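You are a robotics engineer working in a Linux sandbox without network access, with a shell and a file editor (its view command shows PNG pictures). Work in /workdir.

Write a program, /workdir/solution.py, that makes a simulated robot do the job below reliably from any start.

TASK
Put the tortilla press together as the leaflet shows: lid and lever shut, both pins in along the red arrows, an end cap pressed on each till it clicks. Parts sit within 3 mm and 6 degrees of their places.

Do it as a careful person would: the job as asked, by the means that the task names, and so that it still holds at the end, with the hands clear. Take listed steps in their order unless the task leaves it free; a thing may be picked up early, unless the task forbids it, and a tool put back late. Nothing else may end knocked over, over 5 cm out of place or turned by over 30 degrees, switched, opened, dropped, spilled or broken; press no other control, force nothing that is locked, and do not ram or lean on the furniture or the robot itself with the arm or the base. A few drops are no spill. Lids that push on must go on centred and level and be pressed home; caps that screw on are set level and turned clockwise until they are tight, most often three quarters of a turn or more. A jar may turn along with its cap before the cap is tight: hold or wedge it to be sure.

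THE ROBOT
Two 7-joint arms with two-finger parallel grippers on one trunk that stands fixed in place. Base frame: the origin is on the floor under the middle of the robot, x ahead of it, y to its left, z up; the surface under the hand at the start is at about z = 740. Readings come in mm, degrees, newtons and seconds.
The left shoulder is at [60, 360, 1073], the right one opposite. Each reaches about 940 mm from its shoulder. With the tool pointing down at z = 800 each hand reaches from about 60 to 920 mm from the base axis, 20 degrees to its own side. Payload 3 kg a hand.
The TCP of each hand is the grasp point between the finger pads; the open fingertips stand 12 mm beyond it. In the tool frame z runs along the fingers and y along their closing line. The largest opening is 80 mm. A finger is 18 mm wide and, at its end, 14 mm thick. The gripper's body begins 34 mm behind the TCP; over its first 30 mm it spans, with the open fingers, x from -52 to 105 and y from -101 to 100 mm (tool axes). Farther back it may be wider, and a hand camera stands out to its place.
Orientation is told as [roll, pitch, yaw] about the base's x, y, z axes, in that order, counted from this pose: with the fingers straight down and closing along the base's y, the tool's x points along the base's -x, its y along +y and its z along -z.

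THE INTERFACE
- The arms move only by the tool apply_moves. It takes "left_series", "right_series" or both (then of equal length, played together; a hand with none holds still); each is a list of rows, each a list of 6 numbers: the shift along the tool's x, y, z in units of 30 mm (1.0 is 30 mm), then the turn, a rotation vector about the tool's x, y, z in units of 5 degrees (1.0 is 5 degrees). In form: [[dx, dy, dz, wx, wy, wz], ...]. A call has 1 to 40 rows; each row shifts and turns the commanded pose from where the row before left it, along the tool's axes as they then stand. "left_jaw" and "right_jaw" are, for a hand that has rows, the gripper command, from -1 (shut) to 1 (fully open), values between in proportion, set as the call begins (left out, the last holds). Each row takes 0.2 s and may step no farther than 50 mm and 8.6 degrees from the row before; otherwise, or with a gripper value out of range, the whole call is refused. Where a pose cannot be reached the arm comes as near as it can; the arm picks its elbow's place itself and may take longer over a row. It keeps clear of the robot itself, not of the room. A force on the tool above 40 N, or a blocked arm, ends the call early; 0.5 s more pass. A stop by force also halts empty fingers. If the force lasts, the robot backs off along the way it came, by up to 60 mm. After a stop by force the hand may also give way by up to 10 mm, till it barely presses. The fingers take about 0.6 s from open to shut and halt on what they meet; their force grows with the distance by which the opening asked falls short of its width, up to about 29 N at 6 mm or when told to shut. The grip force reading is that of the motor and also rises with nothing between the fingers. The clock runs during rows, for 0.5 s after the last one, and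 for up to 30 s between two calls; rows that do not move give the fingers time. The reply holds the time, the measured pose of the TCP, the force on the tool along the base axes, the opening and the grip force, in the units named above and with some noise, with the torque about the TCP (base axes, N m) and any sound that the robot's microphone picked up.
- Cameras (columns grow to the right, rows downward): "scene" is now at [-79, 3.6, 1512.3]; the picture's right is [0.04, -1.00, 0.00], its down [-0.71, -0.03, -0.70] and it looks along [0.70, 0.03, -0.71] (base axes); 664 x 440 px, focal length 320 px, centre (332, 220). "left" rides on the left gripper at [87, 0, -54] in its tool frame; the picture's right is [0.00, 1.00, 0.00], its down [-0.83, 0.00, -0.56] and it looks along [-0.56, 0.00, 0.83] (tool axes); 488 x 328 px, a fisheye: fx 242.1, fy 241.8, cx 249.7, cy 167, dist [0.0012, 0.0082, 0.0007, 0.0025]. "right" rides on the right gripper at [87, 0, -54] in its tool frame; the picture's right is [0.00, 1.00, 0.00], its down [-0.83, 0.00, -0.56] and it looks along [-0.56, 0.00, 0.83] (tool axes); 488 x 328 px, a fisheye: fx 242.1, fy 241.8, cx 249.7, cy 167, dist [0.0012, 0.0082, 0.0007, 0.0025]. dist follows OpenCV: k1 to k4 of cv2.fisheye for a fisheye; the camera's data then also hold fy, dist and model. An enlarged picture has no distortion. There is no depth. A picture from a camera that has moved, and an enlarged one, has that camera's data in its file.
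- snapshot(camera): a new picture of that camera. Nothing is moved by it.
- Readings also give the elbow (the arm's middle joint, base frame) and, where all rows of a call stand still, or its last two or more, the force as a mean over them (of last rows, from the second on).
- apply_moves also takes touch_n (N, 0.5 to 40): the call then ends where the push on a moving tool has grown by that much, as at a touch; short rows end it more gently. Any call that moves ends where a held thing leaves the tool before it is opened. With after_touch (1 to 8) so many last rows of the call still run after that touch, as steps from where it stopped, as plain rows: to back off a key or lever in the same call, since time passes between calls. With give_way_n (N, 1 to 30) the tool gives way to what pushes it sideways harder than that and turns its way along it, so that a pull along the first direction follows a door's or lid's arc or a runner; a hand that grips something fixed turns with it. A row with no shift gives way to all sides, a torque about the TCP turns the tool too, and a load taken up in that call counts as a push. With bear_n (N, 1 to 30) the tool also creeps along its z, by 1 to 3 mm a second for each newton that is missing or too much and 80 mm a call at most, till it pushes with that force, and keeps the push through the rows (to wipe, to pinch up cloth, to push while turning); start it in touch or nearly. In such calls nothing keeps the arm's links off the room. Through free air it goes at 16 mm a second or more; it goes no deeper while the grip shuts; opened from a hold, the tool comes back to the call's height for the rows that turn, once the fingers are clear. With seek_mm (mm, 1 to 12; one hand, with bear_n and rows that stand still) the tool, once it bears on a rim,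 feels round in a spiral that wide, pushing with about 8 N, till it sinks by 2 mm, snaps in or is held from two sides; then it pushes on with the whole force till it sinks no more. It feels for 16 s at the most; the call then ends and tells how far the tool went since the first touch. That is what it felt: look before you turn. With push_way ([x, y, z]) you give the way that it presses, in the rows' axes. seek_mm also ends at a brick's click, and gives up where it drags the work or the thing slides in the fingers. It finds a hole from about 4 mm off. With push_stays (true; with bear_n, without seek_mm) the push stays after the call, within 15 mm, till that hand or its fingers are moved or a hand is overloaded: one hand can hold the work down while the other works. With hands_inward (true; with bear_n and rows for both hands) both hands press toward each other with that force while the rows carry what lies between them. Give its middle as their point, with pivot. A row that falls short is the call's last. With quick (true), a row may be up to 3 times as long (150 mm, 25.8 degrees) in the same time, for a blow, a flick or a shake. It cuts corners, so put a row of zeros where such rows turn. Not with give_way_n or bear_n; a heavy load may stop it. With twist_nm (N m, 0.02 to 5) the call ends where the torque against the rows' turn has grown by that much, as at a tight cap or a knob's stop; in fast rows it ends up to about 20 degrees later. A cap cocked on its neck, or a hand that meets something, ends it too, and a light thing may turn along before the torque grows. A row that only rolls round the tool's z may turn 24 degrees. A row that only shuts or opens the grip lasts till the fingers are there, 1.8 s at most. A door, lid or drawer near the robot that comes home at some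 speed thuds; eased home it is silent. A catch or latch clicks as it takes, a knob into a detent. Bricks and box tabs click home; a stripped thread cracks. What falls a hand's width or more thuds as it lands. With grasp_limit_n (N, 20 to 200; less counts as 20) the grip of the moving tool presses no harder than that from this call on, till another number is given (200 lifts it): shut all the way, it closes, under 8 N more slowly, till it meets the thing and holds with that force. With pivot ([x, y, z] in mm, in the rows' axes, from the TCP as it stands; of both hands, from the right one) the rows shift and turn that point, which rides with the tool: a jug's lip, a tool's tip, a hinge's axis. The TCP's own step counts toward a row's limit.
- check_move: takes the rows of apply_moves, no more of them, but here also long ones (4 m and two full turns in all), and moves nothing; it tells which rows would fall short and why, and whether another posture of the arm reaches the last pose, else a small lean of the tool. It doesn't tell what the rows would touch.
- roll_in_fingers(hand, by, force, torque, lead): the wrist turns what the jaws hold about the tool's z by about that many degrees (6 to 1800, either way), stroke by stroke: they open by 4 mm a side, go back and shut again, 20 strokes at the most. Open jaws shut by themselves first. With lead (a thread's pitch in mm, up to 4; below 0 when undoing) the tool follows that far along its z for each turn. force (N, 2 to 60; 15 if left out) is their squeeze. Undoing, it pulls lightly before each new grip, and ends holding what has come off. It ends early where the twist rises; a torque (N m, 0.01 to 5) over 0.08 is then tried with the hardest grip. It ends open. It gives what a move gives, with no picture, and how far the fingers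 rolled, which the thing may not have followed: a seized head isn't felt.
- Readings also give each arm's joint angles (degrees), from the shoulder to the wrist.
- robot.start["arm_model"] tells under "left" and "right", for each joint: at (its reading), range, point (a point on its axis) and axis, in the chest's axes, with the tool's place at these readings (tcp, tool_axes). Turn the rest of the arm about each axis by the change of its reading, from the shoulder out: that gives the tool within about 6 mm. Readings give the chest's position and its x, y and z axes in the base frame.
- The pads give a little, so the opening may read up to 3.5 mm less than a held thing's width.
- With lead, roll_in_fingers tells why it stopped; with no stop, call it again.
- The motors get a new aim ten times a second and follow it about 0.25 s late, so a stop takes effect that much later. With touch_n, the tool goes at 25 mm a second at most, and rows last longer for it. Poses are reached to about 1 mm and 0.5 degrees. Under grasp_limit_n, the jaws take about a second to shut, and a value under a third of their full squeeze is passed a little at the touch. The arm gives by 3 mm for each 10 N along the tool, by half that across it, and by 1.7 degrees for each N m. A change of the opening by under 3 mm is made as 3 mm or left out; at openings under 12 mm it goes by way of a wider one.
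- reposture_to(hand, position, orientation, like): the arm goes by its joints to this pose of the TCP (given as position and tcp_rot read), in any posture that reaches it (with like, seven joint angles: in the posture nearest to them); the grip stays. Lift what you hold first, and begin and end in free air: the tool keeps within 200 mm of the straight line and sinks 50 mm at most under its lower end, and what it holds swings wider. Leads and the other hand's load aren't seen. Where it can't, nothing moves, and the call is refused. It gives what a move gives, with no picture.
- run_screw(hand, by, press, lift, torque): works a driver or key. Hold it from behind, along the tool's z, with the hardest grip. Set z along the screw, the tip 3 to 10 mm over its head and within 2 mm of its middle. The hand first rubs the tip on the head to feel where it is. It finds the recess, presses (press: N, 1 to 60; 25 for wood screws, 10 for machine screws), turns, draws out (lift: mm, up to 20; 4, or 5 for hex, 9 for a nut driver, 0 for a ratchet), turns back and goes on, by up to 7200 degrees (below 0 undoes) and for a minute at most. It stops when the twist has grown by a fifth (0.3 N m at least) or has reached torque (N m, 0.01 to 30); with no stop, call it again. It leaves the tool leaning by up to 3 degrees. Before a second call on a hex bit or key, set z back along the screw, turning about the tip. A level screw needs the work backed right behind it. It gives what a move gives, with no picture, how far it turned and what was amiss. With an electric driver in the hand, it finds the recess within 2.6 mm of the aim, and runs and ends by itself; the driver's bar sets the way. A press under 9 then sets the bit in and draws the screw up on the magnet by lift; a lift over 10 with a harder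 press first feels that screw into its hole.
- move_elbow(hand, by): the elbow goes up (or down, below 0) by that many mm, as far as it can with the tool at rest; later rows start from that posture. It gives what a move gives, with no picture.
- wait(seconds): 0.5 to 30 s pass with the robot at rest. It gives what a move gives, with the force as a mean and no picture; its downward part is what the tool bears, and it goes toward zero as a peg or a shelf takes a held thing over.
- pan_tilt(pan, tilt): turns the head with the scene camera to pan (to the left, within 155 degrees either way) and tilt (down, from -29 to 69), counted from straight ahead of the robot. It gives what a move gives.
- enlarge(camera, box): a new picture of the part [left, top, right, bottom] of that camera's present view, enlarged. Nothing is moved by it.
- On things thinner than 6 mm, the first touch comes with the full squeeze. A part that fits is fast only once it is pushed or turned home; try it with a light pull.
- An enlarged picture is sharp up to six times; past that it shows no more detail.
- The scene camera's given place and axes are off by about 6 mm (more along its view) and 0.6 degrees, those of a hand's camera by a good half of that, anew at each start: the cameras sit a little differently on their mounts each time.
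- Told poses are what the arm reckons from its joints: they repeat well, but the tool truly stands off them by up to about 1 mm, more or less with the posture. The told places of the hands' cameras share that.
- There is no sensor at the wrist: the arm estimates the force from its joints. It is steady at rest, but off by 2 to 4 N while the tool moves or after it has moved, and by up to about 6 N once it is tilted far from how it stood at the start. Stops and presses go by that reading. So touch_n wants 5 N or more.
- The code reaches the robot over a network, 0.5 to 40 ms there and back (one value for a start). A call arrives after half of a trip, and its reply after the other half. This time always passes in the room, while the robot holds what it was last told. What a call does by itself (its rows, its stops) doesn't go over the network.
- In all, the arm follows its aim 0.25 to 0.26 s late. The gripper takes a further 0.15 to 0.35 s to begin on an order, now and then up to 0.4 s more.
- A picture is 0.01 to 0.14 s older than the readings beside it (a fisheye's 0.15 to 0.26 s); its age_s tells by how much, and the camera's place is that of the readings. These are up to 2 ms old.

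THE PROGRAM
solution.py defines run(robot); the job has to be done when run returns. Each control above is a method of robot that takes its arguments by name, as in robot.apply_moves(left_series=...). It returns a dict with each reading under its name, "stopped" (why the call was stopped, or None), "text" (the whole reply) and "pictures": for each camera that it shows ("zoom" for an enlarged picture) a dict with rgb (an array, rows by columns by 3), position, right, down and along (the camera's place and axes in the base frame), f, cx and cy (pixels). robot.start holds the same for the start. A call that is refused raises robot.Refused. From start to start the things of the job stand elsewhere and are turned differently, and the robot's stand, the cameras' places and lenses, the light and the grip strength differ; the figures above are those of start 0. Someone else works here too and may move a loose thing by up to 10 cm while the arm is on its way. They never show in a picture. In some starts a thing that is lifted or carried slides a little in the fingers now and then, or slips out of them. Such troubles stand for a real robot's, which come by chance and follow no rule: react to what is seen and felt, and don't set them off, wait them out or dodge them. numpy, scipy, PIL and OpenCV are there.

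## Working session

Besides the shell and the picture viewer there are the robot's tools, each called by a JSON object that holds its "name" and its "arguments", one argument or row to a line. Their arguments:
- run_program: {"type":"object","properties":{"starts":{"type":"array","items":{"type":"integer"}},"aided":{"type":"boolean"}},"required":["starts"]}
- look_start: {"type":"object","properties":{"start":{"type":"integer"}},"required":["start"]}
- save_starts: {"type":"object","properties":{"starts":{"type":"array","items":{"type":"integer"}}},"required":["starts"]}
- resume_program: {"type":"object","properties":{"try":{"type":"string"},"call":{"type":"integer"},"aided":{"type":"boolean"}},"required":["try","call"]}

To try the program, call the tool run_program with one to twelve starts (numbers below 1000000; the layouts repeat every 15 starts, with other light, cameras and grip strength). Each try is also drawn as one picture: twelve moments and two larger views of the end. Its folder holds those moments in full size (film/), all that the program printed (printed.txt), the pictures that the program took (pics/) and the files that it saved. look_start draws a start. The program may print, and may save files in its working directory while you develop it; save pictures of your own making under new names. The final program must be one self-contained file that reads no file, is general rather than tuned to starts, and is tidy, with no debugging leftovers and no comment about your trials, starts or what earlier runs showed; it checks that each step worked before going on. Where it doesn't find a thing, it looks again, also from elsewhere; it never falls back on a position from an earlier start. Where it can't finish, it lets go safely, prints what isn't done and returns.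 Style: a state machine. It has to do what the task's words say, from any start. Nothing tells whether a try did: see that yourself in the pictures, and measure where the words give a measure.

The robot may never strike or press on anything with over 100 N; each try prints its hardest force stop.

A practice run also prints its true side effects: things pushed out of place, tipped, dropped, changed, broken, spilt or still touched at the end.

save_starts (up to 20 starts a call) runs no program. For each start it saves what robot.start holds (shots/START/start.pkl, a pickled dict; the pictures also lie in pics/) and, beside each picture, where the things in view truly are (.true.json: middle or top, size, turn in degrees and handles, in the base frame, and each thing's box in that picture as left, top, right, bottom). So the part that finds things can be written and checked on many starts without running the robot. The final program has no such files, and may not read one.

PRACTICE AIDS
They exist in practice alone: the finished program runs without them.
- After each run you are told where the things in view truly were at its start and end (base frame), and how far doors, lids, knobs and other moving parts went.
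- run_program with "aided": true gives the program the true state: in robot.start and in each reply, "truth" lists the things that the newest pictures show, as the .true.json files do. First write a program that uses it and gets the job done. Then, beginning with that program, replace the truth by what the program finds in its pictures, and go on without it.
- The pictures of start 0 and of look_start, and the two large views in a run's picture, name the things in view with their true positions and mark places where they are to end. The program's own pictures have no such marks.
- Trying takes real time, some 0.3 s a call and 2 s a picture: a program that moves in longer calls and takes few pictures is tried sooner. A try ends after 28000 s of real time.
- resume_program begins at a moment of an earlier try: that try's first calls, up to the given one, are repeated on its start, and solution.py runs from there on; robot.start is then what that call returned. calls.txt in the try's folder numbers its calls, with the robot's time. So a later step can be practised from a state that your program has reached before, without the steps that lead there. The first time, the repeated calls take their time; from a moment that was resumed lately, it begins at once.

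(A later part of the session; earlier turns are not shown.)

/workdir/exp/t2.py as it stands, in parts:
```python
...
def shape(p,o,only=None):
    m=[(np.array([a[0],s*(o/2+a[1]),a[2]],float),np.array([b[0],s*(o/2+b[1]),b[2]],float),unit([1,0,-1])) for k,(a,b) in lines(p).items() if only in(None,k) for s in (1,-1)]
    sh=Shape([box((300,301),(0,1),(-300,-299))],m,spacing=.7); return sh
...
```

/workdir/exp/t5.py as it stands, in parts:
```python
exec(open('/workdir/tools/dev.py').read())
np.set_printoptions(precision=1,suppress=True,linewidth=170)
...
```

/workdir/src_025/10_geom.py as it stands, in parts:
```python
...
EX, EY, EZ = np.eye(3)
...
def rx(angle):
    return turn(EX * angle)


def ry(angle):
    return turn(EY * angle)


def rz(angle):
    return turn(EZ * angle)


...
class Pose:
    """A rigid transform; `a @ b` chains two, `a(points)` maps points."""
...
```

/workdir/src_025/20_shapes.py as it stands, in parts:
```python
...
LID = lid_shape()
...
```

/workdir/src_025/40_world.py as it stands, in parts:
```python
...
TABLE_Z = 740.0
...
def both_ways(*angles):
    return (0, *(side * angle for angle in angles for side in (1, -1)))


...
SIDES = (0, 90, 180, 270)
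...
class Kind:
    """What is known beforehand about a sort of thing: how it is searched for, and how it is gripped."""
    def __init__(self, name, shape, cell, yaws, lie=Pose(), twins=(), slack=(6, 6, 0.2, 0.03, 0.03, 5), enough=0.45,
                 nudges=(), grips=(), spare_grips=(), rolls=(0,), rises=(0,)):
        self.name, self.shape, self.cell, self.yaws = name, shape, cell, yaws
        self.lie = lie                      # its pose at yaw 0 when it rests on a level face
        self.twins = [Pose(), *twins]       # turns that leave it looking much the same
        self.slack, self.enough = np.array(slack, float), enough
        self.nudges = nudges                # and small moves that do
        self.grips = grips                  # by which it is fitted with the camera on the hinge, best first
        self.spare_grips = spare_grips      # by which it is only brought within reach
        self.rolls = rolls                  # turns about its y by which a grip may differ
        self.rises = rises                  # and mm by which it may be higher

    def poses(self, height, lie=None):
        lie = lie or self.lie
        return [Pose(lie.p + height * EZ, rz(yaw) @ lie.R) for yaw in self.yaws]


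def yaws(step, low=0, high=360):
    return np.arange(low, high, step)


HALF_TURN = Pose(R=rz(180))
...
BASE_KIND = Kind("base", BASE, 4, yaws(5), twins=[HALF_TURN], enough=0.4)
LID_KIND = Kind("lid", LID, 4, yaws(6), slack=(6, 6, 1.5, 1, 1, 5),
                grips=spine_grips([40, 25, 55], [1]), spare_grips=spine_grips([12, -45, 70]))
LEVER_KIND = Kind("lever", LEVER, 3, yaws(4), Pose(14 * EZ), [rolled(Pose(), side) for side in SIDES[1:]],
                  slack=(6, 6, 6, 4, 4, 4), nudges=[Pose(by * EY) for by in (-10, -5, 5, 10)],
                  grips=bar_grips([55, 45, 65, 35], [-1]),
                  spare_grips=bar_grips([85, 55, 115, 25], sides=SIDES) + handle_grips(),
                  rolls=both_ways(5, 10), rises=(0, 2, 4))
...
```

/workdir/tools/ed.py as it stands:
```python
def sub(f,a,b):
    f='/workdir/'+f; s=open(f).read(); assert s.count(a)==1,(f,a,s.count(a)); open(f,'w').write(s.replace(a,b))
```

```bash
cd /workdir && cat src/70_skills.py
```

```text
# ---------------------------------------------------------------- looking and handling

IN_HAND = {LID_KIND: (0.5, 6, 4, 5, 0.5, 0.4), LEVER_KIND: (0.5, 6, 4, 5, 1, 0.5), PIN_KIND: (0.5, 4, 2, 5, 0.1, 1),
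           CAP_KIND: (0.3, 2, 1.6, 1.5, 0.1, 1)}       # how far a part may lie from its grip, in mm and degrees
AT_SEAT = {LID_KIND: (2, 2, 0.3, 0.2, 0.2, 1), LEVER_KIND: (1, 2, 0.3, 0.2, 0.2, 1), PIN_KIND: (0.5, 5, 0.5, 0.5, 0.1, 0.5),
           CAP_KIND: (0.5, 5, 0.5, 1, 0.1, 1)}       # and from its seat
PINNED = {LID_KIND: (2, 0.1, 0.02, 0.02, 0.02, 1), LEVER_KIND: (1, 0.1, 0.05, 0.05, 0.05, 1),
          PIN_KIND: (0.1, 0.5, 0.1, 0.1, 0.1, 0.1), CAP_KIND: (0.1, 0.5, 0.1, 0.1, 0.1, 0.1)}       # and its play there


def around(way):
    """Headings all round, the nearest to that one first."""
    return [way + turned for turned in both_ways(*range(20, 181, 20))]


class Skills:
    """What the states are made of: each skill does its bit or raises Trouble."""

    def __init__(self, robot):
        self.world = World()
        self.rig = Rig(robot, self.world)
        self.arms = self.rig.arms
        self.planner = Planner(self.world, self.arms)
        self.anchor = None      # the base's pose as last seen in a view of the whole press
        self.views = []         # of the thing that was last located

    def arm_near(self, point):
        return self.arms["left" if point[1] > 40 else "right"]

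    def make_way(self, arm):
        arm.other.travel(arm.other.park)

    def sight(self, arm, point, distance, radius, ways=None, leans=(0, -15, -30)):
        """A view of a point along one of those headings, or else along about that of the arm."""
        tool = next(arm.viewpoints(point, distance, ways or around(heading(point - arm.shoulder)), leans), None)
        if tool is None:
            raise Trouble(f"the {arm.side} hand has no place to look from")
        arm.travel(tool)
        return arm.look(point, radius)

    def locate(self, arm, thing, ways=None, leans=(0, -15, -30)):
        """Finds a thing again from nearby, a long part from two sides."""
        self.make_way(arm)
        radius, lengthwise = thing.shape.radius + 35, heading(thing.pose.R[:, 1])
        self.views = [self.sight(arm, thing.middle, 130 + radius, radius, ways, leans)]
        if thing.kind.nudges:
            first = heading(self.views[0].pose.R[:, 2])
            ways = sorted((first + turned for turned in (70, -70, 100, -100, 45, -45)),
                          key=lambda way: abs(math.cos(math.radians(way - lengthwise))))
            self.views.append(self.sight(arm, thing.middle, 130 + radius, radius, ways + around(first)))
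        if not self.world.find(thing, self.views, self.world.nearby(thing, 30)):
            raise Trouble(f"the {thing.name} is not where it was seen")
        self.refit(thing)

    def locate_cap(self, arm, cap):
        """Finds a cap again, and sees which of its ends is open."""
        for _ in range(3):
            axis = heading(cap.pose.R[:, 1])
            self.locate(arm, cap, [axis + end + turned for turned in both_ways(15, 30) for end in (180, 0)], (8, 0, 16))
            if stands(cap.pose):
                cap.pose = Pose(cap.pose.p, rx(-90))
                return
            view = self.views[0]
            facing = unit(cap.pose.inv(view.pose.p))[1]
            if abs(facing) > 0.42:
                if view.shows_hole(cap.pose(8 * np.sign(facing) * EY), cap.pose.R[:, 1], 9) != (facing > 0):
                    cap.pose = cap.pose @ HALF_TURN
                    self.refit(cap)
                return
        raise Trouble("the ends of the cap could not be seen")

    def refit(self, thing):
        """Makes a thing's pose exact by the views that were taken of it; the last one has to bear it out."""
        if thing is self.world.base:
            self.fit_press(self.views[-1:])
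            return
        others = self.world.bodies(thing)
        guess = self.world.refine(thing, thing.pose, self.views, others)
        guess = self.world.rate(thing, guess.pose, self.views[-1:], others, (1.5, 1), np.minimum(thing.kind.slack, 0.3))
        if guess.score < 0.52 or norm(guess.pose(thing.shape.middle) - thing.middle) > 12:
            raise Trouble(f"the {thing.name} is not where it was seen")
        thing.pose = guess.pose

    def calibrate_camera(self, arm):
        """Finds how a hand's camera sits, from the base seen from three sides and from the finger pads."""
        base = self.world.base
        arm.camera.pose = Pose()
        self.make_way(arm)
        way, views = heading(base.middle - arm.shoulder), []
        for distance, turned in ((400, 15), (270, -5), (300, -45)):
            views.append(self.sight(arm, base.middle, distance, 150, around(way + turned * arm.sign)))
            if not self.world.find(base, views[-1:], self.world.nearby(base, 45 if len(views) == 1 else 8)):
                raise Trouble("the base is not where it was seen")
        guesses, others = [Guess(base.shape, base.pose, (5, 5, 1, 0.1, 0.1, 3), list(views))], self.world.bodies(base)
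        fit(views, guesses, others, [arm.camera], (8, 6, 4, 2.5, 1.5, 1))
        for opening, places, radius in ((30, [0], 34), (80, [44, -44], 20)):
            arm.jaws(opening)
            close = [arm.look(arm.pose([0, y, 3]), radius) for y in places]
            for view in close:
                view.hands = []
            guesses.append(Guess(pads_shape(arm.opening), arm.pose, [0.01] * 6, close))
        fit(views, guesses, others, [arm.camera], (4, 2.5, 1.5, 1, 0.6))
        if min(guess.support for guess in guesses) < 0.5:
            raise Trouble(f"the {arm.side} camera could not be calibrated")
        base.pose = guesses[0].pose

    def correct_scene_camera(self, view):
        """Shifts the scene camera so that it sees the base where the hands have seen it."""
        base, camera = self.world.base, self.rig.scene
        seen = Thing(BASE_KIND, base.pose)
        if self.world.find(seen, [view], self.world.nearby(seen, 45), [base]):
            camera.pose = view.told.inv @ view.pose.shifted(base.pose.p - seen.pose.p)
            fit([view], [Guess(base.shape, base.pose, [0.01] * 6)], cameras=[camera], reaches=(4, 2.5, 1.5))

    def take(self, picking):
        """Grips the thing that was last located, looking at it on the way down."""
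        arm, thing, grip = picking.arm, picking.thing, picking.grip
        self.make_way(arm)
        arm.jaws(grip.opening)
        arm.travel(backed(picking.tool, HOVER))
        for back in (30, 20):
            self.views.append(arm.look(thing.middle, thing.shape.radius + 15))
            self.refit(thing)
            picking = next(self.planner.pickings(thing, [grip], [arm], margin=2), picking)
            if arm.feel(backed(picking.tool, back)):
                raise Trouble(f"something is in the way of the {thing.name}")
        arm.settle(backed(picking.tool, 20))
        if arm.feel(picking.tool) and arm.pose.gap(picking.tool)[0] > 2.5:
            raise Trouble(f"something is in the way of the {thing.name}")
        arm.settle(picking.tool)
        self.grip(arm, thing, arm.pose.inv @ rolled(thing.pose, picking.roll), grip)

    def grip(self, arm, thing, place, grip):
        arm.jaws(0)
        if abs(arm.opening - grip.width) > 3:
            raise Trouble(f"the {arm.side} hand missed the {thing.name}")
        thing.pose, arm.load = None, Load(thing, place, grip)

    def lift(self, arm):
        """Raises what a hand has gripped; puts it back if it is too heavy to have come up alone."""
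        thing, start = arm.load.thing, arm.pose
        if arm.feel(start.shifted(25 * EZ), 14) or -arm.force[2] > (9.5 if thing.kind is LID_KIND else 6):
            arm.move(start, 3)
            self.let_go(arm)
            raise Trouble(f"the {thing.name} is caught on something")

    def let_go(self, arm, opening=None):
        load, arm.load = arm.load, None
        load.thing.pose = arm.pose @ load.place
        arm.jaws(opening or load.grip.opening)

    def back_off(self, arm):
        arm.move(backed(arm.pose, 20), 5)
        arm.move(backed(arm.pose, 30).shifted(10 * EZ))

    def get_clear(self, arm):
        """Raises a hand from wherever it has stopped; it keeps a part that comes up with it."""
        if arm.load and arm.load.thing is self.world.base:
            self.let_go(arm)
        if arm.pose.p[2] < TABLE_Z + 110:
            if not arm.load and arm.opening > 3:
                arm.jaws(max(arm.opening + 10, 26))
            start = arm.pose
            if (arm.feel(start.shifted(50 * EZ), 12) or arm.force[2] < -10) and arm.load:
                arm.move(start, 3)
                self.let_go(arm)
                arm.feel(backed(arm.pose, 50), 12)

    def lay(self, arm, pose):
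        """Puts what a hand holds down on the table, at that pose."""
        tool = pose @ arm.load.place.inv
        arm.travel(tool.shifted(45 * EZ))
        arm.feel(tool.shifted(-4 * EZ), 6)
        self.let_go(arm)
        self.back_off(arm)

    def see_load(self, arm, view):
        """Finds how the part lies in the hand, where it may have slid."""
        load = arm.load
        thing, others, pivot, last = load.thing, self.world.bodies(), load.grip.pose.p, arm.pose @ load.place
        for scale, enough in ((1, 0.58), (2, 0.42)):
            if thing.kind is CAP_KIND:
                rough = Guess(PLAIN_CAP, last, scale * np.array([0.3, 0.7, 0.7, 0.7, 0.1, 1]))
                fit([view.reds], [rough], reaches=(8 * scale, 5, 3, 2))
                starts, reaches = [rough.pose], (1.5, 1.2, 0.8)
            else:
                slides = scale * np.array(list(itertools.product(both_ways(4, 8), both_ways(4), both_ways(5, 10))))
                starts = [last @ Pose([0, y, z] + pivot, rx(pitch)) @ Pose(-pivot) for y, z, pitch in slides]
                reaches = (3, 2, 1.2, 0.8)
            guesses = [self.world.rate(thing, start, [view], others, reaches, IN_HAND[thing.kind],
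                                       arm.pose @ load.first_place) for start in starts]
            whole = 0.9 * guesses[0].shown + 1
            best = max(guesses, key=lambda guess: guess.score * min(1, guess.shown / whole)
                       - 0.003 * sum(guess.pose.gap(last)))
            if best.score > enough:
                load.place = arm.pose.inv @ best.pose
                return
        raise Trouble(f"the {thing.name} has shifted in the hand")

    def see_ears(self, arm, view, hole):
        """Corrects the place of the base by the ears of one hinge, as they show in a close view."""
        world, base = self.world, self.world.base
        held = [(arm.load.thing.shape, arm.pose @ arm.load.place)] if arm.load else []
        guess = Guess(BASE, base.pose, (1, 1, 0.5, 0.01, 0.01, 0.01), expected=self.anchor, focus=(hole, 38))
        fit([view], [guess], world.bodies(base) + world.seated() + held, reaches=(4, 2.5, 1.5, 1))
        if guess.shown > 40:
            if guess.support < 0.4 or guess.pose.gap(self.anchor)[0] > 4.5:
                raise Trouble("the base is not where it was seen")
            base.pose = guess.pose

    def look_at_work(self, arm, step):
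        """Sees the hinge and the part in the hand in one picture."""
        base = self.world.base
        if step.small:
            hole = base.pose(step.hole + 24 * unit(step.out))
            view = arm.look((hole + arm.pose.p) / 2, norm(hole - arm.pose.p) / 2 + 35)
        else:
            view = arm.look(arm.pose([35, 0, 25]), 120)
        if arm.load:
            self.see_load(arm, view)
        self.see_ears(arm, view, step.hole)

    def line_up(self, arm, step, where):
        """Brings the part in the hand to a pose in the base's axes, till the camera shows it there."""
        near = False
        for _ in range(6):
            goal = self.world.base.pose @ where @ arm.load.place.inv
            if arm.pose.gap(goal)[0] > 5 and arm.feel(goal):
                raise Trouble(f"the {arm.load.thing.name} has met something")
            arm.settle(goal)
            if near:
                return
            self.look_at_work(arm, step)
            distance, angle = (arm.pose @ arm.load.place).gap(self.world.base.pose @ where)
            near = distance < 1.3 and angle < 2.5
        raise Trouble(f"the {arm.load.thing.name} could not be lined up")

    def bring(self, seating, step):
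        """Carries the part in the hand to above the way into its seat, and looks."""
        arm = seating.arm
        arm.travel(self.world.base.pose @ seating.seat.shifted(1.2 * step.out + 35 * EZ) @ arm.load.place.inv)
        self.look_at_work(arm, step)

    def short_of(self, arm, step):
        """How far the part in the hand still is from its seat, along the way in."""
        return (self.world.base.pose.inv((arm.pose @ arm.load.place).p) - step.seat.p) @ unit(step.out)

    def view_press(self, step):
        """Two views of the press from about where a step is done, or of the whole press if there is no step."""
        base, arm = self.world.base, self.arms[step.sides[0] if step else "left"]
        self.make_way(arm)
        point = base.pose(step.hole * [1, 0.9 if step.small else 0.6, 1] if step else 50 * EZ)
        distance, radius = (270, 150) if step is None else (190, 95) if step.small else (230, 130)
        return [self.sight(arm, point, distance, radius, around(base.pose.yaw + 90 + turned)) for turned in (35, -35)]

    def fit_press(self, views, more=(), left_out=()):
        """Fits the base, each part on it and some more guesses, all as things of their own; gives the parts' poses."""
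        world, base = self.world, self.world.base
        whole = Guess(BASE, base.pose, (2, 2, 0.7, 0.03, 0.03, 0.5))
        parts = [Guess(step.kind.shape, base.pose @ step.seat, PINNED[step.kind]) for step in STEPS[:world.done]]
        for reaches in ((4, 2.5), (1.5, 1)):
            fit(views, [whole, *parts, *more], world.bodies(base, *left_out), reaches=reaches)
            for guess in (*parts, *more):
                guess.expected = whole.pose @ base.pose.inv @ guess.expected
            base.pose = self.anchor = whole.pose
        if whole.support < 0.4:
            raise Trouble("the base is not where it was seen")
        return [guess.pose for guess in parts]

    def find_seated(self, step, part, views):
        """Tells whether a part shows at or near its seat, and gives it that pose."""
        world, best = self.world, None
        for out in np.arange(0, norm(step.out) - 5, 7) if step.small else (0,):
            guess = Guess(part.shape, world.base.pose @ step.seat.shifted(out * unit(step.out)), AT_SEAT[step.kind])
            self.fit_press(views, [guess], [part])
            colours = [view.colour_fit(part.shape, guess.pose, world.bodies(part), 1) for view in views if step.small]
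            guess.score = guess.support * min(colours, default=1) * min(1, guess.shown / 50)
            best = guess if best is None or guess.score > best.score else best
            if best.score > 0.65:
                break
        there = best.score > 0.5 and step.offsets(world.base.pose.inv @ best.pose)[0] > -2.5
        if there:
            part.pose = best.pose
        return there

    def set_fingertips(self, index, grip, out, others):
        """Puts shut fingertips against the end of a pin or cap that is `out` mm from its seat, and pushes it home."""
        step, base = STEPS[index], self.world.base
        seating = self.planner.seating(index, base.pose, others, [grip])
        if seating is None:
            raise Trouble(f"the {step.name} is out of reach")
        arm = seating.arm

        def tool(by):
            return base.pose @ seating.seat.shifted(by * unit(step.out)) @ grip.pose

        arm.jaws(0)
        arm.travel(backed(tool(out + 6), 55))
        self.see_ears(arm, arm.look(base.pose(step.hole), 70), step.hole)
        if arm.feel(tool(out + 6)):
            raise Trouble(f"something is in the way of the {step.name}")
        arm.settle(tool(out + 6))
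        arm.feel(tool(0), 10)
        return arm

    def withdraw(self, arm, step):
        arm.shift(self.world.base.pose.R @ unit(step.out) * 5, 3)
        self.back_off(arm)

    def press_together(self):
        """Both hands press toward each other till the cap clicks, then ease off; tells whether it did."""
        self.rig.sounds.clear()
        arms = self.arms.values()
        ways = {arm.side: arm.sign * self.world.base.pose.R[:, 0] for arm in arms}

        def shift(by, step):
            self.rig.call("apply_moves", **{arm.side + "_series": arm.shift_rows(by * ways[arm.side], step) + STILL * 3
                                            for arm in arms})

        def force():
            return min(-arm.force @ ways[arm.side] for arm in arms)

        pressed = 0.0
        while not self.rig.sounds and force() < 30 and pressed < 26:
            shift(1.5, 0.75)
            pressed += 1.5
        while pressed > 0 and force() > 3:
            ease = min(pressed, 0.5 * force())
            shift(-ease, 1.5)
            pressed -= ease
        return bool(self.rig.sounds)
```

```bash
cd /workdir && cat src/80_job.py; cat tools/hooks.py tools/opts.py tools/dev.py
```

```text
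# ---------------------------------------------------------------- the state machine

MOST_SETBACKS = 12


class Job(Skills):
    """Each state is a method that returns the next state, or None at the end."""

    def __init__(self, robot):
        super().__init__(robot)
        self.calibrated = self.corrected = False
        self.checked = False        # whether the present hinge has been looked at since anything happened to it
        self.searched = False       # whether the hands have searched the table since the last survey
        self.placed_for = None      # the step for which the base was last slid into place
        self.part = self.seating = None
        self.presses, self.clicked = 0, False
        self.setbacks = 0

    @property
    def step(self):
        return STEPS[self.world.done]

    def run(self):
        state = self.survey
        while state and self.setbacks <= MOST_SETBACKS:
            try:
                state = state()
            except Trouble as trouble:
                state = self.setback(trouble, self.recover)
        self.finish()
        left = [step.name for step in STEPS[self.world.done:]]
        print("Not done: " + ", ".join(left) + "." if left else "The press is put together.")

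    def setback(self, reason, state):
        print(f"Setback: {reason}.")
        self.setbacks += 1
        return state

    def holder(self, thing):
        return next((arm for arm in self.arms.values() if arm.load and arm.load.thing is thing), None)

    def missing(self):
        return [thing for thing in (self.world.base, *self.world.loose) if thing.pose is None and not self.holder(thing)]

    def unaccounted(self):
        """A part for the present step that is near its seat or has not been found, if there is one."""
        seat = self.world.base.pose @ self.step.seat
        near = [part for part in self.world.parts(self.step.kind) if norm(part.middle - seat(part.shape.middle)) < 60]
        return next(iter(near + [part for part in self.missing() if part.kind is self.step.kind]), None)

    def survey(self):
        """Finds all things with the scene camera."""
        world = self.world
        for arm in self.arms.values():
            arm.travel(arm.park)
        view = self.rig.overview()
        if self.calibrated and not self.corrected:
            self.correct_scene_camera(view)
            self.corrected = True
        if not world.find(world.table, [view], world.haunts(world.table)) and world.table.pose is None:
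            raise Trouble("the table was not found")
        things = [thing for thing in world.things if not self.holder(thing)]
        for thing in things:
            thing.pose = None
        for thing in things:
            world.find(thing, [view], world.haunts(thing))
        self.checked = self.searched = False
        return self.calibrate if world.base.pose else self.look_around

    def look_around(self):
        """Searches the table with the hands' cameras for what the scene camera did not find."""
        world = self.world
        for y, x in itertools.product((90, 270, 450, -90, -270, -450), (90, 270)):
            point = np.array([world.table.pose.p[0] + x, world.table.pose.p[1] + y, TABLE_Z])
            arm = self.arm_near(point)
            if self.missing():
                self.make_way(arm)
                view = self.sight(arm, point, 330, 200)
                for thing in self.missing():
                    world.find(thing, [view], [[(lies, point, 100) for lies, _, _ in areas[:2]]
                                             for areas in world.haunts(thing)])
        self.searched = True
        if world.base.pose is None:
            raise Trouble("the base was not found")
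        return self.calibrate

    def calibrate(self):
        if self.calibrated:
            return self.resume
        for arm in self.arms.values():
            self.calibrate_camera(arm)
        self.calibrated = True
        return self.survey

    def resume(self):
        """Goes on after a survey, with the part in the hand if there is one."""
        world = self.world
        arm = next((arm for arm in self.arms.values() if arm.load), None)
        self.locate(arm.other if arm else self.arm_near(world.base.middle), world.base)
        if arm is None:
            return self.plan
        arm.load.tries += 1
        if arm.load.tries > 1 or self.planner.hinge_cost(world.base.pose, world.done, 2) == math.inf:
            return self.put_aside
        return self.carry_on

    def carry_on(self):
        """Leads to the state that fits the part in the hand, if that can be done with the present grip."""
        arm = self.holder(self.part)
        self.seating = self.planner.present_seatings(self.part).get((arm, arm.load.grip))
        if self.seating is None:
            return self.put_aside
        self.make_way(arm)
        return {PIN_KIND: self.insert_pin, CAP_KIND: self.put_cap}.get(self.step.kind, self.set_down)

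    def put_aside(self):
        """Lays the part in the hand on the table, to take it anew."""
        arm = self.holder(self.part)
        self.lay(arm, self.planner.free_place(arm))
        return self.setback(f"the {self.part.name} has to be taken anew", self.plan)

    def plan(self):
        """Chooses what comes next."""
        world, planner = self.world, self.planner
        if not world.loose:
            return self.centre
        if not self.checked and (world.done % 3 or self.unaccounted()):
            return self.check
        if self.missing() and not self.searched:
            return self.look_around
        cost = planner.hinge_cost(world.base.pose, world.done, 2)
        awkward = cost > 25 or planner.blocks(world.base.pose)
        if cost == math.inf or (awkward and world.done % 3 == 0 and self.placed_for != world.done):
            return self.move_base
        parts = world.parts(self.step.kind)
        if not parts:
            raise Trouble(f"no {self.step.kind.name} was found")
        self.part = next((part for part in parts if planner.fetching(part)), parts[0])
        return self.fetch

    def move_base(self):
        """Slides the base, with its weight partly taken off, to where both hands can work on the present hinge."""
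        world, base = self.world, self.world.base
        sliding = self.planner.sliding()
        again, self.placed_for = self.placed_for == world.done, world.done
        if sliding is None and again:
            raise Trouble("there is no place for the base where the hands can work")
        if sliding is None:
            return self.plan
        picking, track = sliding
        arm = picking.arm
        self.take(picking)
        tools = [arm.pose] + [pose @ arm.load.place.inv for pose in track]
        arm.follow([tool.shifted(5 * EZ) for tool in tools])
        arm.feel(tools[-1], 12)
        self.let_go(arm)
        self.back_off(arm)
        self.locate(arm, base)
        self.checked = False
        return self.setback("the base had to be moved again", self.plan) if again else self.plan

    def fetch(self):
        """Takes the part so that it can be fitted, or else leads to a state that makes this possible."""
        world, part, step = self.world, self.part, self.step
        picking = self.planner.fetching(part)
        arm = picking.arm if picking else self.arm_near(part.middle)
        if not step.small:
            self.locate(arm, world.base)
        (self.locate_cap if step.kind is CAP_KIND else self.locate)(arm, part)
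        picking = self.planner.fetching(part)
        if picking is None:
            overturned = step.kind is LEVER_KIND and part.pose.R[2, 2] < 0.7
            return self.hand_over if overturned and self.planner.handover(part) else self.ferry
        self.take(picking)
        self.lift(picking.arm)
        return self.carry_on

    def hand_over(self):
        """Turns a lever that lies on its side upright, by passing it from one hand to the other."""
        picking, pose, grip = self.planner.handover(self.part)
        giver, taker, lever = picking.arm, picking.arm.other, self.part
        self.take(picking)
        self.lift(giver)
        giver.travel(pose @ giver.load.place.inv)
        giver.settle(pose @ giver.load.place.inv)
        self.views = [giver.look(giver.pose.p, 120)]
        self.see_load(giver, self.views[0])
        lever.pose = giver.pose @ giver.load.place
        taker.jaws(44)
        taker.travel(backed(lever.pose @ grip.pose, 110))
        for back in (45, 0):
            self.views.append(taker.look(lever.middle, 120))
            self.refit(lever)
            if taker.feel(backed(lever.pose @ grip.pose, back)):
                raise Trouble("the hands could not pass the lever")
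        taker.settle(lever.pose @ grip.pose)
        self.grip(taker, lever, taker.pose.inv @ lever.pose, grip)
        giver.load = None
        giver.jaws(44)
        giver.move(backed(giver.pose, 110), 10)
        giver.move(giver.pose.shifted(120 * giver.sign * EY))
        return self.carry_on

    def ferry(self):
        """Lays a part that is out of reach, or lies awkwardly, where it can be fetched."""
        ferrying = self.planner.ferrying(self.part)
        if ferrying is None:
            raise Trouble(f"the {self.part.name} is out of reach")
        picking, pose = ferrying
        self.take(picking)
        self.lift(picking.arm)
        self.lay(picking.arm, pose)
        return self.setback(f"the {self.part.name} had to be laid down elsewhere first", self.plan)

    def set_down(self):
        """Lowers the lid or the lever, with its knuckle between the ears."""
        step, seating, arm = self.step, self.seating, self.seating.arm
        self.bring(seating, step)
        for aside in (0, 0, 1.2, -1.2):
            seat = seating.seat.shifted(aside * EX)
            self.line_up(arm, step, seat.shifted(step.out))
            arm.feel(self.world.base.pose @ seat.shifted(-2 * EZ) @ arm.load.place.inv)
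            if self.short_of(arm, step) < 2:
                self.let_go(arm)
                self.back_off(arm)
                return self.check
            arm.move(self.world.base.pose @ seat.shifted(step.out) @ arm.load.place.inv, 5)
        raise Trouble(f"the {step.name} does not go between the ears")

    def insert_pin(self):
        """Slides the pin in along the red arrow, as far as the fingers can hold it."""
        step, seating, arm = self.step, self.seating, self.seating.arm
        way = unit(step.out)
        self.bring(seating, step)
        for rise in (0, 0, 1.5, -1.5):
            seat = seating.seat.shifted(rise * EZ)
            self.line_up(arm, step, seat.shifted(step.out))
            for short in (42, seating.short):
                arm.feel(self.world.base.pose @ seat.shifted(short * way) @ arm.load.place.inv, 7)
                self.look_at_work(arm, step)
                if self.short_of(arm, step) > short + 4:
                    break
            else:
                self.let_go(arm, 28)
                self.back_off(arm)
                return self.push_pin
            arm.shift(self.world.base.pose.R @ way * (norm(step.out) - self.short_of(arm, step)), 4)
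        raise Trouble("the pin does not go in")

    def push_pin(self):
        """Pushes the pin home with the fingertips."""
        world, step = self.world, self.step
        out = step.offsets(world.base.pose.inv @ self.part.pose)[0]
        arm = self.set_fingertips(world.done, BACKING, out, world.bodies(world.base, self.part))
        self.part.pose = world.base.pose @ step.seat
        self.withdraw(arm, step)
        return self.check

    def put_cap(self):
        """Slides the cap onto the pin and presses it till it clicks, while the other hand backs the pin's head."""
        world, step, seating, arm = self.world, self.step, self.seating, self.seating.arm
        self.bring(seating, step)
        self.set_fingertips(world.done - 1, BACKING, 4, world.bodies(world.base))
        for rise in (0, 2.5, -2.5):
            seat = seating.seat.shifted(rise * EZ)
            self.line_up(arm, step, seat.shifted(step.out))
            arm.feel(world.base.pose @ seat @ arm.load.place.inv, 10)
            if self.short_of(arm, step) < 6:
                break
            arm.shift(world.base.pose.R @ unit(step.out) * (norm(step.out) - self.short_of(arm, step)), 4)
        else:
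            raise Trouble("the cap does not go onto the pin")
        self.presses, self.clicked = 1, self.press_together()
        self.let_go(arm, 26)
        self.withdraw(arm.other, STEPS[world.done - 1])
        self.withdraw(arm, step)
        return self.check

    def press_cap(self):
        """Presses a cap that is on its pin, but has not clicked, with the fingertips."""
        world, step = self.world, self.step
        others = world.bodies(world.base, self.part)
        backer = self.set_fingertips(world.done - 1, BACKING, 12, others)
        presser = self.set_fingertips(world.done, PRESSING, 12, others)
        self.presses, self.clicked = self.presses + 1, self.press_together() or self.clicked
        self.withdraw(backer, STEPS[world.done - 1])
        self.withdraw(presser, step)
        return self.check

    def check(self):
        """Looks whether the present part is in its seat, or else the one before it still is, and leads on accordingly."""
        world = self.world
        views = self.view_press(self.step)
        self.checked = True
        self.part = self.unaccounted()
        while self.part is None or not self.find_seated(self.step, self.part, views):
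            if self.part:
                self.setback(f"the {self.step.name} is not in its seat", None)
            if world.done % 3 == 0:
                return self.plan
            self.part = world.count_out()
        step = self.step
        out, aside, angle = step.offsets(world.base.pose.inv @ self.part.pose)
        fault = f"the {step.name} is {out:.1f} mm out, {aside:.1f} mm aside and {angle:.1f} degrees off"
        if step.kind is PIN_KIND and out > 2.5:
            return self.setback(fault, self.push_pin)
        if step.kind is CAP_KIND and (out > 2 or not (self.clicked or self.presses > 2)):
            return self.setback(fault if self.clicked else "the cap has not clicked", self.press_cap)
        if not step.small and (out > 2.5 or aside > 2.5 or angle > 4.5):
            return self.setback(fault, self.plan)
        world.count_in(self.part)
        self.presses, self.clicked = 0, False
        return self.plan

    def centre(self):
        """Centres lid and lever, which have play on their pins, by shutting the fingers on both."""
        world, aim = self.world, 0.0
        for attempt in range(4):
            poses = self.fit_press(self.view_press(None))
            askew = [(world.base.pose.inv @ pose @ step.seat.inv)(55 * EZ)[0]
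                     for step, pose in zip(STEPS, poses) if not step.small]
            aim -= np.mean(askew) if attempt else 0
            picking = next(self.planner.pickings(world.base, centring_grips(aim)), None)
            if max(np.abs(askew)) < 1.4 or attempt == 3 or picking is None:
                break
            self.take(picking)
            self.let_go(picking.arm)
            self.back_off(picking.arm)
        print("The lid lies {:.1f} mm and the lever {:.1f} mm off the middle.".format(*np.abs(askew)))
        return None

    def recover(self):
        """Gets the hands clear without dropping anything, then starts over from a survey."""
        for arm in self.arms.values():
            self.get_clear(arm)
        return self.survey

    def finish(self):
        """Lays down what the hands still hold, and takes them away."""
        def empty(arm):
            if arm.load:
                self.lay(arm, self.planner.free_place(arm))

        for action, arm in itertools.product((self.get_clear, empty, lambda arm: arm.travel(arm.park)), self.arms.values()):
            try:
                action(arm)
            except Trouble as trouble:
                print(f"Setback: {trouble}.")


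def run(robot):
    Job(robot).run()


# ---- dev hooks (not part of the final program)
import time as _t, pickle as _pk, os as _os
_LOG=open('log.txt','w'); _N=[0]; _T0=_t.time(); _JOB=[None]
_TR={}
def _log(*a): print('%5.0f'%(_t.time()-_T0),*a,file=_LOG,flush=True)
def _overlay(view,things):
    im=view.rgb.copy()
    for shape,pose in things:
        P,T,w=shape.outline(pose.inv(view.pose.p)); P=pose(P); ok=view.shows(P)
        for u,ww in zip(view.project(P[ok]),w[ok]): cv2.circle(im,(int(u[0]*16),int(u[1]*16)),13,(0,255,0) if ww>.5 else (0,160,255),-1,cv2.LINE_AA,4)
    return im
_VIEWS=[]
_view_init=View.__init__
def _vi(self,picture,camera,hands=()):
    _view_init(self,picture,camera,hands); self.n=len(_VIEWS); self.last={}
    c=View.__new__(View); c.__dict__.update({k:v for k,v in self.__dict__.items() if k not in ('image','rgb')}); _VIEWS.append(c)
    _os.makedirs('views',exist_ok=True); _pk.dump(picture,open('views/%d.pkl'%self.n,'wb'))
View.__init__=_vi
View.__getstate__=lambda s:{k:v for k,v in s.__dict__.items() if k not in ('image','redness','reds','last')}
def _vs(s,d): s.__dict__.update(d); s.last={}; s.image=cv2.GaussianBlur(np.log(s.rgb.astype(np.float32) + 25), (0, 0), 1.0)
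View.__setstate__=_vs
def _rss():
    import resource; return resource.getrusage(resource.RUSAGE_SELF).ru_maxrss//1024
_fit=fit
def _name(shape):
    for k in ('BASE','LID','LEVER','PIN','CAP','PIN_REST','CAP_REST','LEVER_REST','TABLE','LEAFLET'):
        if globals()[k] is shape: return k
    return 'PRESS' if len(shape.solids)>10 else 'pads'
def fit(views,guesses,blockers=(),cameras=(),reaches=(6,4,2.5,1.5,1)):
    before=[g.pose for g in guesses]
    _fit(views,guesses,blockers,cameras,reaches)
    for g in guesses:
        for v in g.views or views:
            v.last.setdefault(_name(g.shape),[]).append((g.support,g.shape,g.pose))
    if views[0].camera is not _JOB[0].rig.scene and not _QUIET:
        _log('   fit v%s'%[v.n for v in views],' '.join('%s %.2f %dmm d(%.1f,%.1f)'%(_name(g.shape),g.support,g.shown,*b.gap(g.pose)) for g,b in zip(guesses,before)))
def _wrap(cls,name,after=None):
    f=getattr(cls,name)
    def g(self,*a,**k):
        if after is None: _log(name.upper(),'done',self.world.done,'call',_N[0],'MB',_rss()); _save(self,name)
        r=f(self,*a,**k)
        if after: after(self,r,*a,**k)
        return r
    g.__name__=name; setattr(cls,name,g)
for _n in 'survey look_around calibrate resume plan move_base fetch put_aside hand_over ferry set_down insert_pin push_pin put_cap press_cap check centre recover finish'.split(): _wrap(Job,_n)
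_wrap(Arm,'feel',lambda s,r,goal,*a: _log('  feel',s.side,goal,'touch' if r else '','e',np.round(s.pose.p-goal.p,1),'F',s.force))
_wrap(Arm,'travel',lambda s,r,goal: goal is s.park or _log('  travel',s.side,goal,'e',np.round(s.pose.p-goal.p,1)))
_wrap(Arm,'jaws',lambda s,r,o: _log('  jaws',s.side,o,s.opening))
_QUIET=[]; _see_load=Skills.see_load
def _sl(self,arm,v):
    _QUIET.append(1)
    try: _see_load(self,arm,v)
    finally:
        _QUIET.pop(); l=v.last[_name(arm.load.thing.shape)]; l.sort(key=lambda x:-sum(x[2].gap(arm.pose@arm.load.place))); del l[:-1]
        _log('   fit v[%d] %s %.2f'%(v.n,arm.load.thing.name.upper(),l[-1][0]))
    _log('  load',arm.load.grip.pose@arm.load.place)
Skills.see_load=_sl
_wrap(Skills,'find_seated',lambda s,r,step,part,v: _log('  seated',step.name,r,part.pose and (s.world.base.pose.inv@part.pose),part.pose and np.round(step.offsets(s.world.base.pose.inv@part.pose),1)))
_wrap(Skills,'fit_press',lambda s,r,*a: _log('  press',s.world.base.pose,_err(s.world.base,s.world.base.pose),*[s.world.base.pose.inv@p for p in r[::3]]))
_wrap(Skills,'see_ears',lambda s,r,*a: _log('  ears',np.round((s.anchor.inv@s.world.base.pose).p,1)))
_TRUTH={}
def _err(thing,pose):
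    c=[t for k,t in _TRUTH.items() if k[0].endswith(thing.name)]
    if not c or pose is None: return ''
    m=pose(thing.kind.shape.middle); t=min(c,key=lambda t:norm(np.array(t['centre'])-m))
    return 'truth-est %s'%np.round(np.array(t['centre'])-m,1)
_wrap(Skills,'refit',lambda s,r,thing: thing is s.world.base or _log('  at',thing.name,thing.pose,_err(thing,thing.pose)))
_call=Rig.call
def _c(self,control,**a):
    t=_t.time(); r=_call(self,control,**a); _N[0]+=1; e=_TR.setdefault(control,[0,0]); e[0]+=1; e[1]+=_t.time()-t
    if r.get('truth') and control in ('enlarge','snapshot'):
        for n in {t['name'] for t in r['truth']}:
            for k in [k for k in _TRUTH if k[0]==n]: del _TRUTH[k]
        for i,t in enumerate(r['truth']): _TRUTH[t['name'],i]=t
    odd={k:str(v)[:70] for k,v in r.items() if not k.startswith(('left_','right_','left joints','right joints','stopped in','chest','head','text','truth','pictures','clock')) and v}
    if odd: _log('  !',odd)
    if 'left_series' in a and 'right_series' in a: _log('  both',*[(x.pose.p.round(1),x.force,x.opening) for x in self.arms.values()])
    return r
Rig.call=_c
_print=print
def print(*a,**k):
    _print(*a,**k)
    if 'file' not in k: _log('>>',*a)
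def _statics(job):
    d={'robot':job.rig.robot}
    for k,v in globals().items():
        if isinstance(v,(Kind,Shape,type)) and not k.startswith('_'): d[k]=v
        if isinstance(v,Kind):
            for i,g in enumerate([*v.grips,*v.spare_grips]): d[k,i]=g
    for i in range(1,7): d['press',i]=press_shape(i)
    return d
def _save(job,name):
    ids={id(v):k for k,v in _statics(job).items()}
    class P(_pk.Pickler):
        def persistent_id(s,o): return ids.get(id(o))
    _os.makedirs('states',exist_ok=True)
    with open('states/%d_%s.pkl'%(_N[0],name),'wb') as f: P(f).dump({k:v for k,v in job.__dict__.items() if k!='survey'})
def _restore(job):
    d=_statics(job)
    class U(_pk.Unpickler):
        def persistent_load(s,k): return d[k]
    job.__dict__.update(U(open('/workdir/runs/'+RESTORE,'rb')).load()); job.setbacks=0
    n,name=RESTORE.split('/')[-1][:-4].split('_',1); _N[0]=int(n)
    def first(): del job.survey; return getattr(job,name)()
    job.survey=first
_RNG=[]
_follow=Arm.follow
def _f(self,poses,**o):
    if self.load and DROPS and self.load.thing.name==DROPS[0] and len(poses)>12 and not o:
        DROPS.pop(0); k=int(_RNG[0].integers(3,len(poses)-1)); _follow(self,poses[:k]); _log('  DROP',self.load.thing.name,self.pose)
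        self.rig.call('apply_moves',**{self.side+'_series':rows_through([self.pose,*poses[k:k+4]]),self.side+'_jaw':-0.25}); self.jaws(0)
    return _follow(self,poses,**o)
Arm.follow=_f
def run(robot):
    job=_JOB[0]=Job(robot)
    _RNG.append(np.random.default_rng(int(abs(robot.start['left_position'][0]*1000))+SEED))
    if RESTORE: _restore(job)
    try: job.run()
    finally:
        _os.makedirs('views',exist_ok=True)
        for v in _VIEWS:
            th=[]; v.rgb=_pk.load(open('views/%d.pkl'%v.n,'rb'))['rgb']
            for k,l in v.last.items(): th+=[(s,p) for _,s,p in ([l[-1]] if v.camera is not job.rig.scene else sorted(l,key=lambda x:-x[0])[:1])]
            cv2.imwrite('views/%d.jpg'%v.n,_overlay(v,th)[...,::-1],[1,92]); v.rgb=None
        _pk.dump([dict(camera=(v.camera.pose.p,v.camera.pose.R),hands=[(p.p,p.R) for _,p in v.hands],last={k:[(a,p.p,p.R) for a,_,p in l] for k,l in v.last.items()}) for v in _VIEWS],open('views.pkl','wb'))
        _log('END calls',_N[0],{k:(n,round(t)) for k,(n,t) in _TR.items()})
RESTORE=None; DROPS=['lid','lever']; SEED=0
import pickle,glob,time,sys,os
for f in sorted(glob.glob('/workdir/src/*.py')):
    if os.path.basename(f)[:2]<=os.environ.get('UPTO','99'): exec(compile(open(f).read(),f,'exec'))
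def overlay(view,things,sc=1.0,col=None):
    im=cv2.resize(view.rgb,None,fx=sc,fy=sc,interpolation=cv2.INTER_CUBIC)
    for shape,pose in things:
        P,T,w=shape.outline(pose.inv(view.pose.p)); P=pose(P)
        ok=view.pose.inv(P)[:,2]>5
        for u,ww in zip((view.project(P[ok])+.5)*sc-.5,w[ok]):
            if abs(u).max()<5000: cv2.circle(im,(int(u[0]*16),int(u[1]*16)),13,col or ((0,255,0) if ww>.5 else (0,160,255)),-1,cv2.LINE_AA,4)
    return im
def sheet(ims,cols,out='/workdir/v/a.png'):
    h=max(i.shape[0] for i in ims); w=max(i.shape[1] for i in ims)
    ims=[cv2.copyMakeBorder(i,0,h-i.shape[0],0,w-i.shape[1],0) for i in ims]
    while len(ims)%cols: ims.append(ims[0]*0)
    cv2.imwrite(out,np.vstack([np.hstack(ims[i:i+cols]) for i in range(0,len(ims),cols)])[...,::-1])
class Run:
    def __init__(s,name): s.name=name; s.V=pickle.load(open(glob.glob('/workdir/runs/%s/views.pkl'%name)[0],'rb'))
    def view(s,n):
        d=s.V[n]; c=Camera(3,.4); c.pose=Pose(*d['camera']); h=[Pose(*x) for x in d['hands']]
        return View(d.get('picture') or pickle.load(open('/workdir/runs/%s/views/%d.pkl'%(s.name,n),'rb')),c,[(PALM,p) for p in h[::2]])
    def last(s,n,k):
        _,p,R=s.V[n]['last'][k][-1]; return Pose(p,R)
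def load_job(path):
    class R_: pass
    d={'robot':R_()}
    for k,v in list(globals().items()):
        if isinstance(v,(Kind,Shape,type)) and not k.startswith('_'): d[k]=v
        if isinstance(v,Kind):
            for i,g in enumerate([*v.grips,*v.spare_grips]): d[k,i]=g
    for i in range(1,7): d['press',i]=press_shape(i)
    class U(pickle.Unpickler):
        def persistent_load(s,k): return d[k]
    j=Job.__new__(Job); j.__dict__.update(U(open('/workdir/runs/'+path,'rb')).load()); return j
def _vs(s,d): s.__dict__.update(d); s.image=cv2.GaussianBlur(np.log(s.rgb.astype(np.float32) + 25), (0, 0), 1.0)
View.__setstate__=_vs
```

```bash
cd /workdir && cat > /tmp/e1.py <<'EOF'
import sys; sys.path.insert(0,'/workdir/tools')
from ed import sub
W='/workdir/src/40_world.py'
sub(W,'''                 nudges=(), grips=(), spare_grips=(), rolls=(0,), rises=(0,)):''','''                 leans=(), nudges=(), grips=(), spare_grips=(), rolls=(0,), rises=(0,)):''')
sub(W,'''        self.nudges = nudges                # and small moves that do
''','''        self.nudges = nudges                # and small moves that do
        self.leans = leans                  # turns at which a long part may rest on other things
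''')
sub(W,'''        return [Pose(lie.p + height * EZ, rz(yaw) @ lie.R) for yaw in self.yaws]
''','''        return [Pose(lie.p + height * EZ, rz(yaw) @ lie.R) for yaw in self.yaws]

    def leaning_poses(self, headings, heights):
        """Its poses at all leans, with the lowest corner at those heights over the table."""
        return [Pose((TABLE_Z + height - (self.shape.corners @ lean[2]).min()) * EZ, rz(yaw) @ lean)
                for lean in self.leans for yaw in headings for height in heights]
''')
sub(W,'''LID_KIND = Kind("lid", LID, 4, yaws(6), slack=(6, 6, 1.5, 1, 1, 5),
''','''LID_KIND = Kind("lid", LID, 4, yaws(6), twins=[HALF_TURN], slack=(6, 6, 1.5, 1, 1, 5),
                leans=[rx(pitch) @ ry(roll) for pitch, roll in itertools.product(both_ways(7, 14, 21), repeat=2)],
''')
sub(W,'''nudges=[Pose(by * EY) for by in (-10, -5, 5, 10)],
''','''nudges=[Pose(by * EY) for by in (-10, -5, 5, 10)],
                  leans=[rx(pitch) @ ry(side) for pitch in both_ways(4, 8, 12, 16, 20) for side in SIDES],
''')
EOF
cat tools/ed.py; python3 /tmp/e1.py; ls exp runs | head -80
```

```text
def sub(f,a,b):
    f='/workdir/'+f; s=open(f).read(); assert s.count(a)==1,(f,a,s.count(a)); open(f,'w').write(s.replace(a,b))
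exp:
e1.py
e10.py
e11.py
e2.py
e3.py
e4.py
e5.py
e6.py
e7.py
e8.py
e9.py
fit1.py
fit2.py
lib0.py
loads.py
mem.py
par1.pkl
shapes0.py
t1.py
t2.py
t20.py
t21.py
t22.py
t23.py
t24.py
t25.py
t26.py
t27.py
t28.py
t3.py
t30.py
t31.py
t32.py
t4.py
t5.py
t6.py
t7.py

runs:
002_start0
003_start0
004_start0
005_start0
006_start0
007_start0
008_start0
009_start0
009_start1
009_start2
009_start3
009_start4
009_start5
009_start6
009_start7
010_start10
010_start11
010_start12
010_start13
010_start14
010_start8
010_start9
011_start0
012_start0
013_start0
014_start6
015_start0
016_start0
016_start1
017_start1
018_start1
019_start1
020_start1
020_start12
020_start3
020_start6
021_start12
021_start2
021_start4
021_start6
  File "/tmp/e1.py", line 4, in <module>
    sub(W,'''                 nudges=(), grips=(), spare_grips=(), rolls=(0,), rises=(0,)):''','''                 leans=(), nudges=(), grips=(), spare_grips=(), rolls=(0,), rises=(0,)):''')
    ~~~^^^^^^^^^^^^^^^^^^^^^^^^^^^^^^^^^^^^^^^^^^^^^^^^^^^^^^^^^^^^^^^^^^^^^^^^^^^^^^^^^^^^^^^^^^^^^^^^^^^^^^^^^^^^^^^^^^^^^^^^^^^^^^^^^^^^^^^^^^^^^^^^^^^^^^^^^^^^^^^^^^^^^^^^^^^^^^^^^^^^^^^
  File "/workdir/tools/ed.py", line 2, in sub
    f='/workdir/'+f; s=open(f).read(); assert s.count(a)==1,(f,a,s.count(a)); open(f,'w').write(s.replace(a,b))
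                       ~~~~^^^
FileNotFoundError: [Errno 2] No such file or directory: '/workdir//workdir/src/40_world.py'
```

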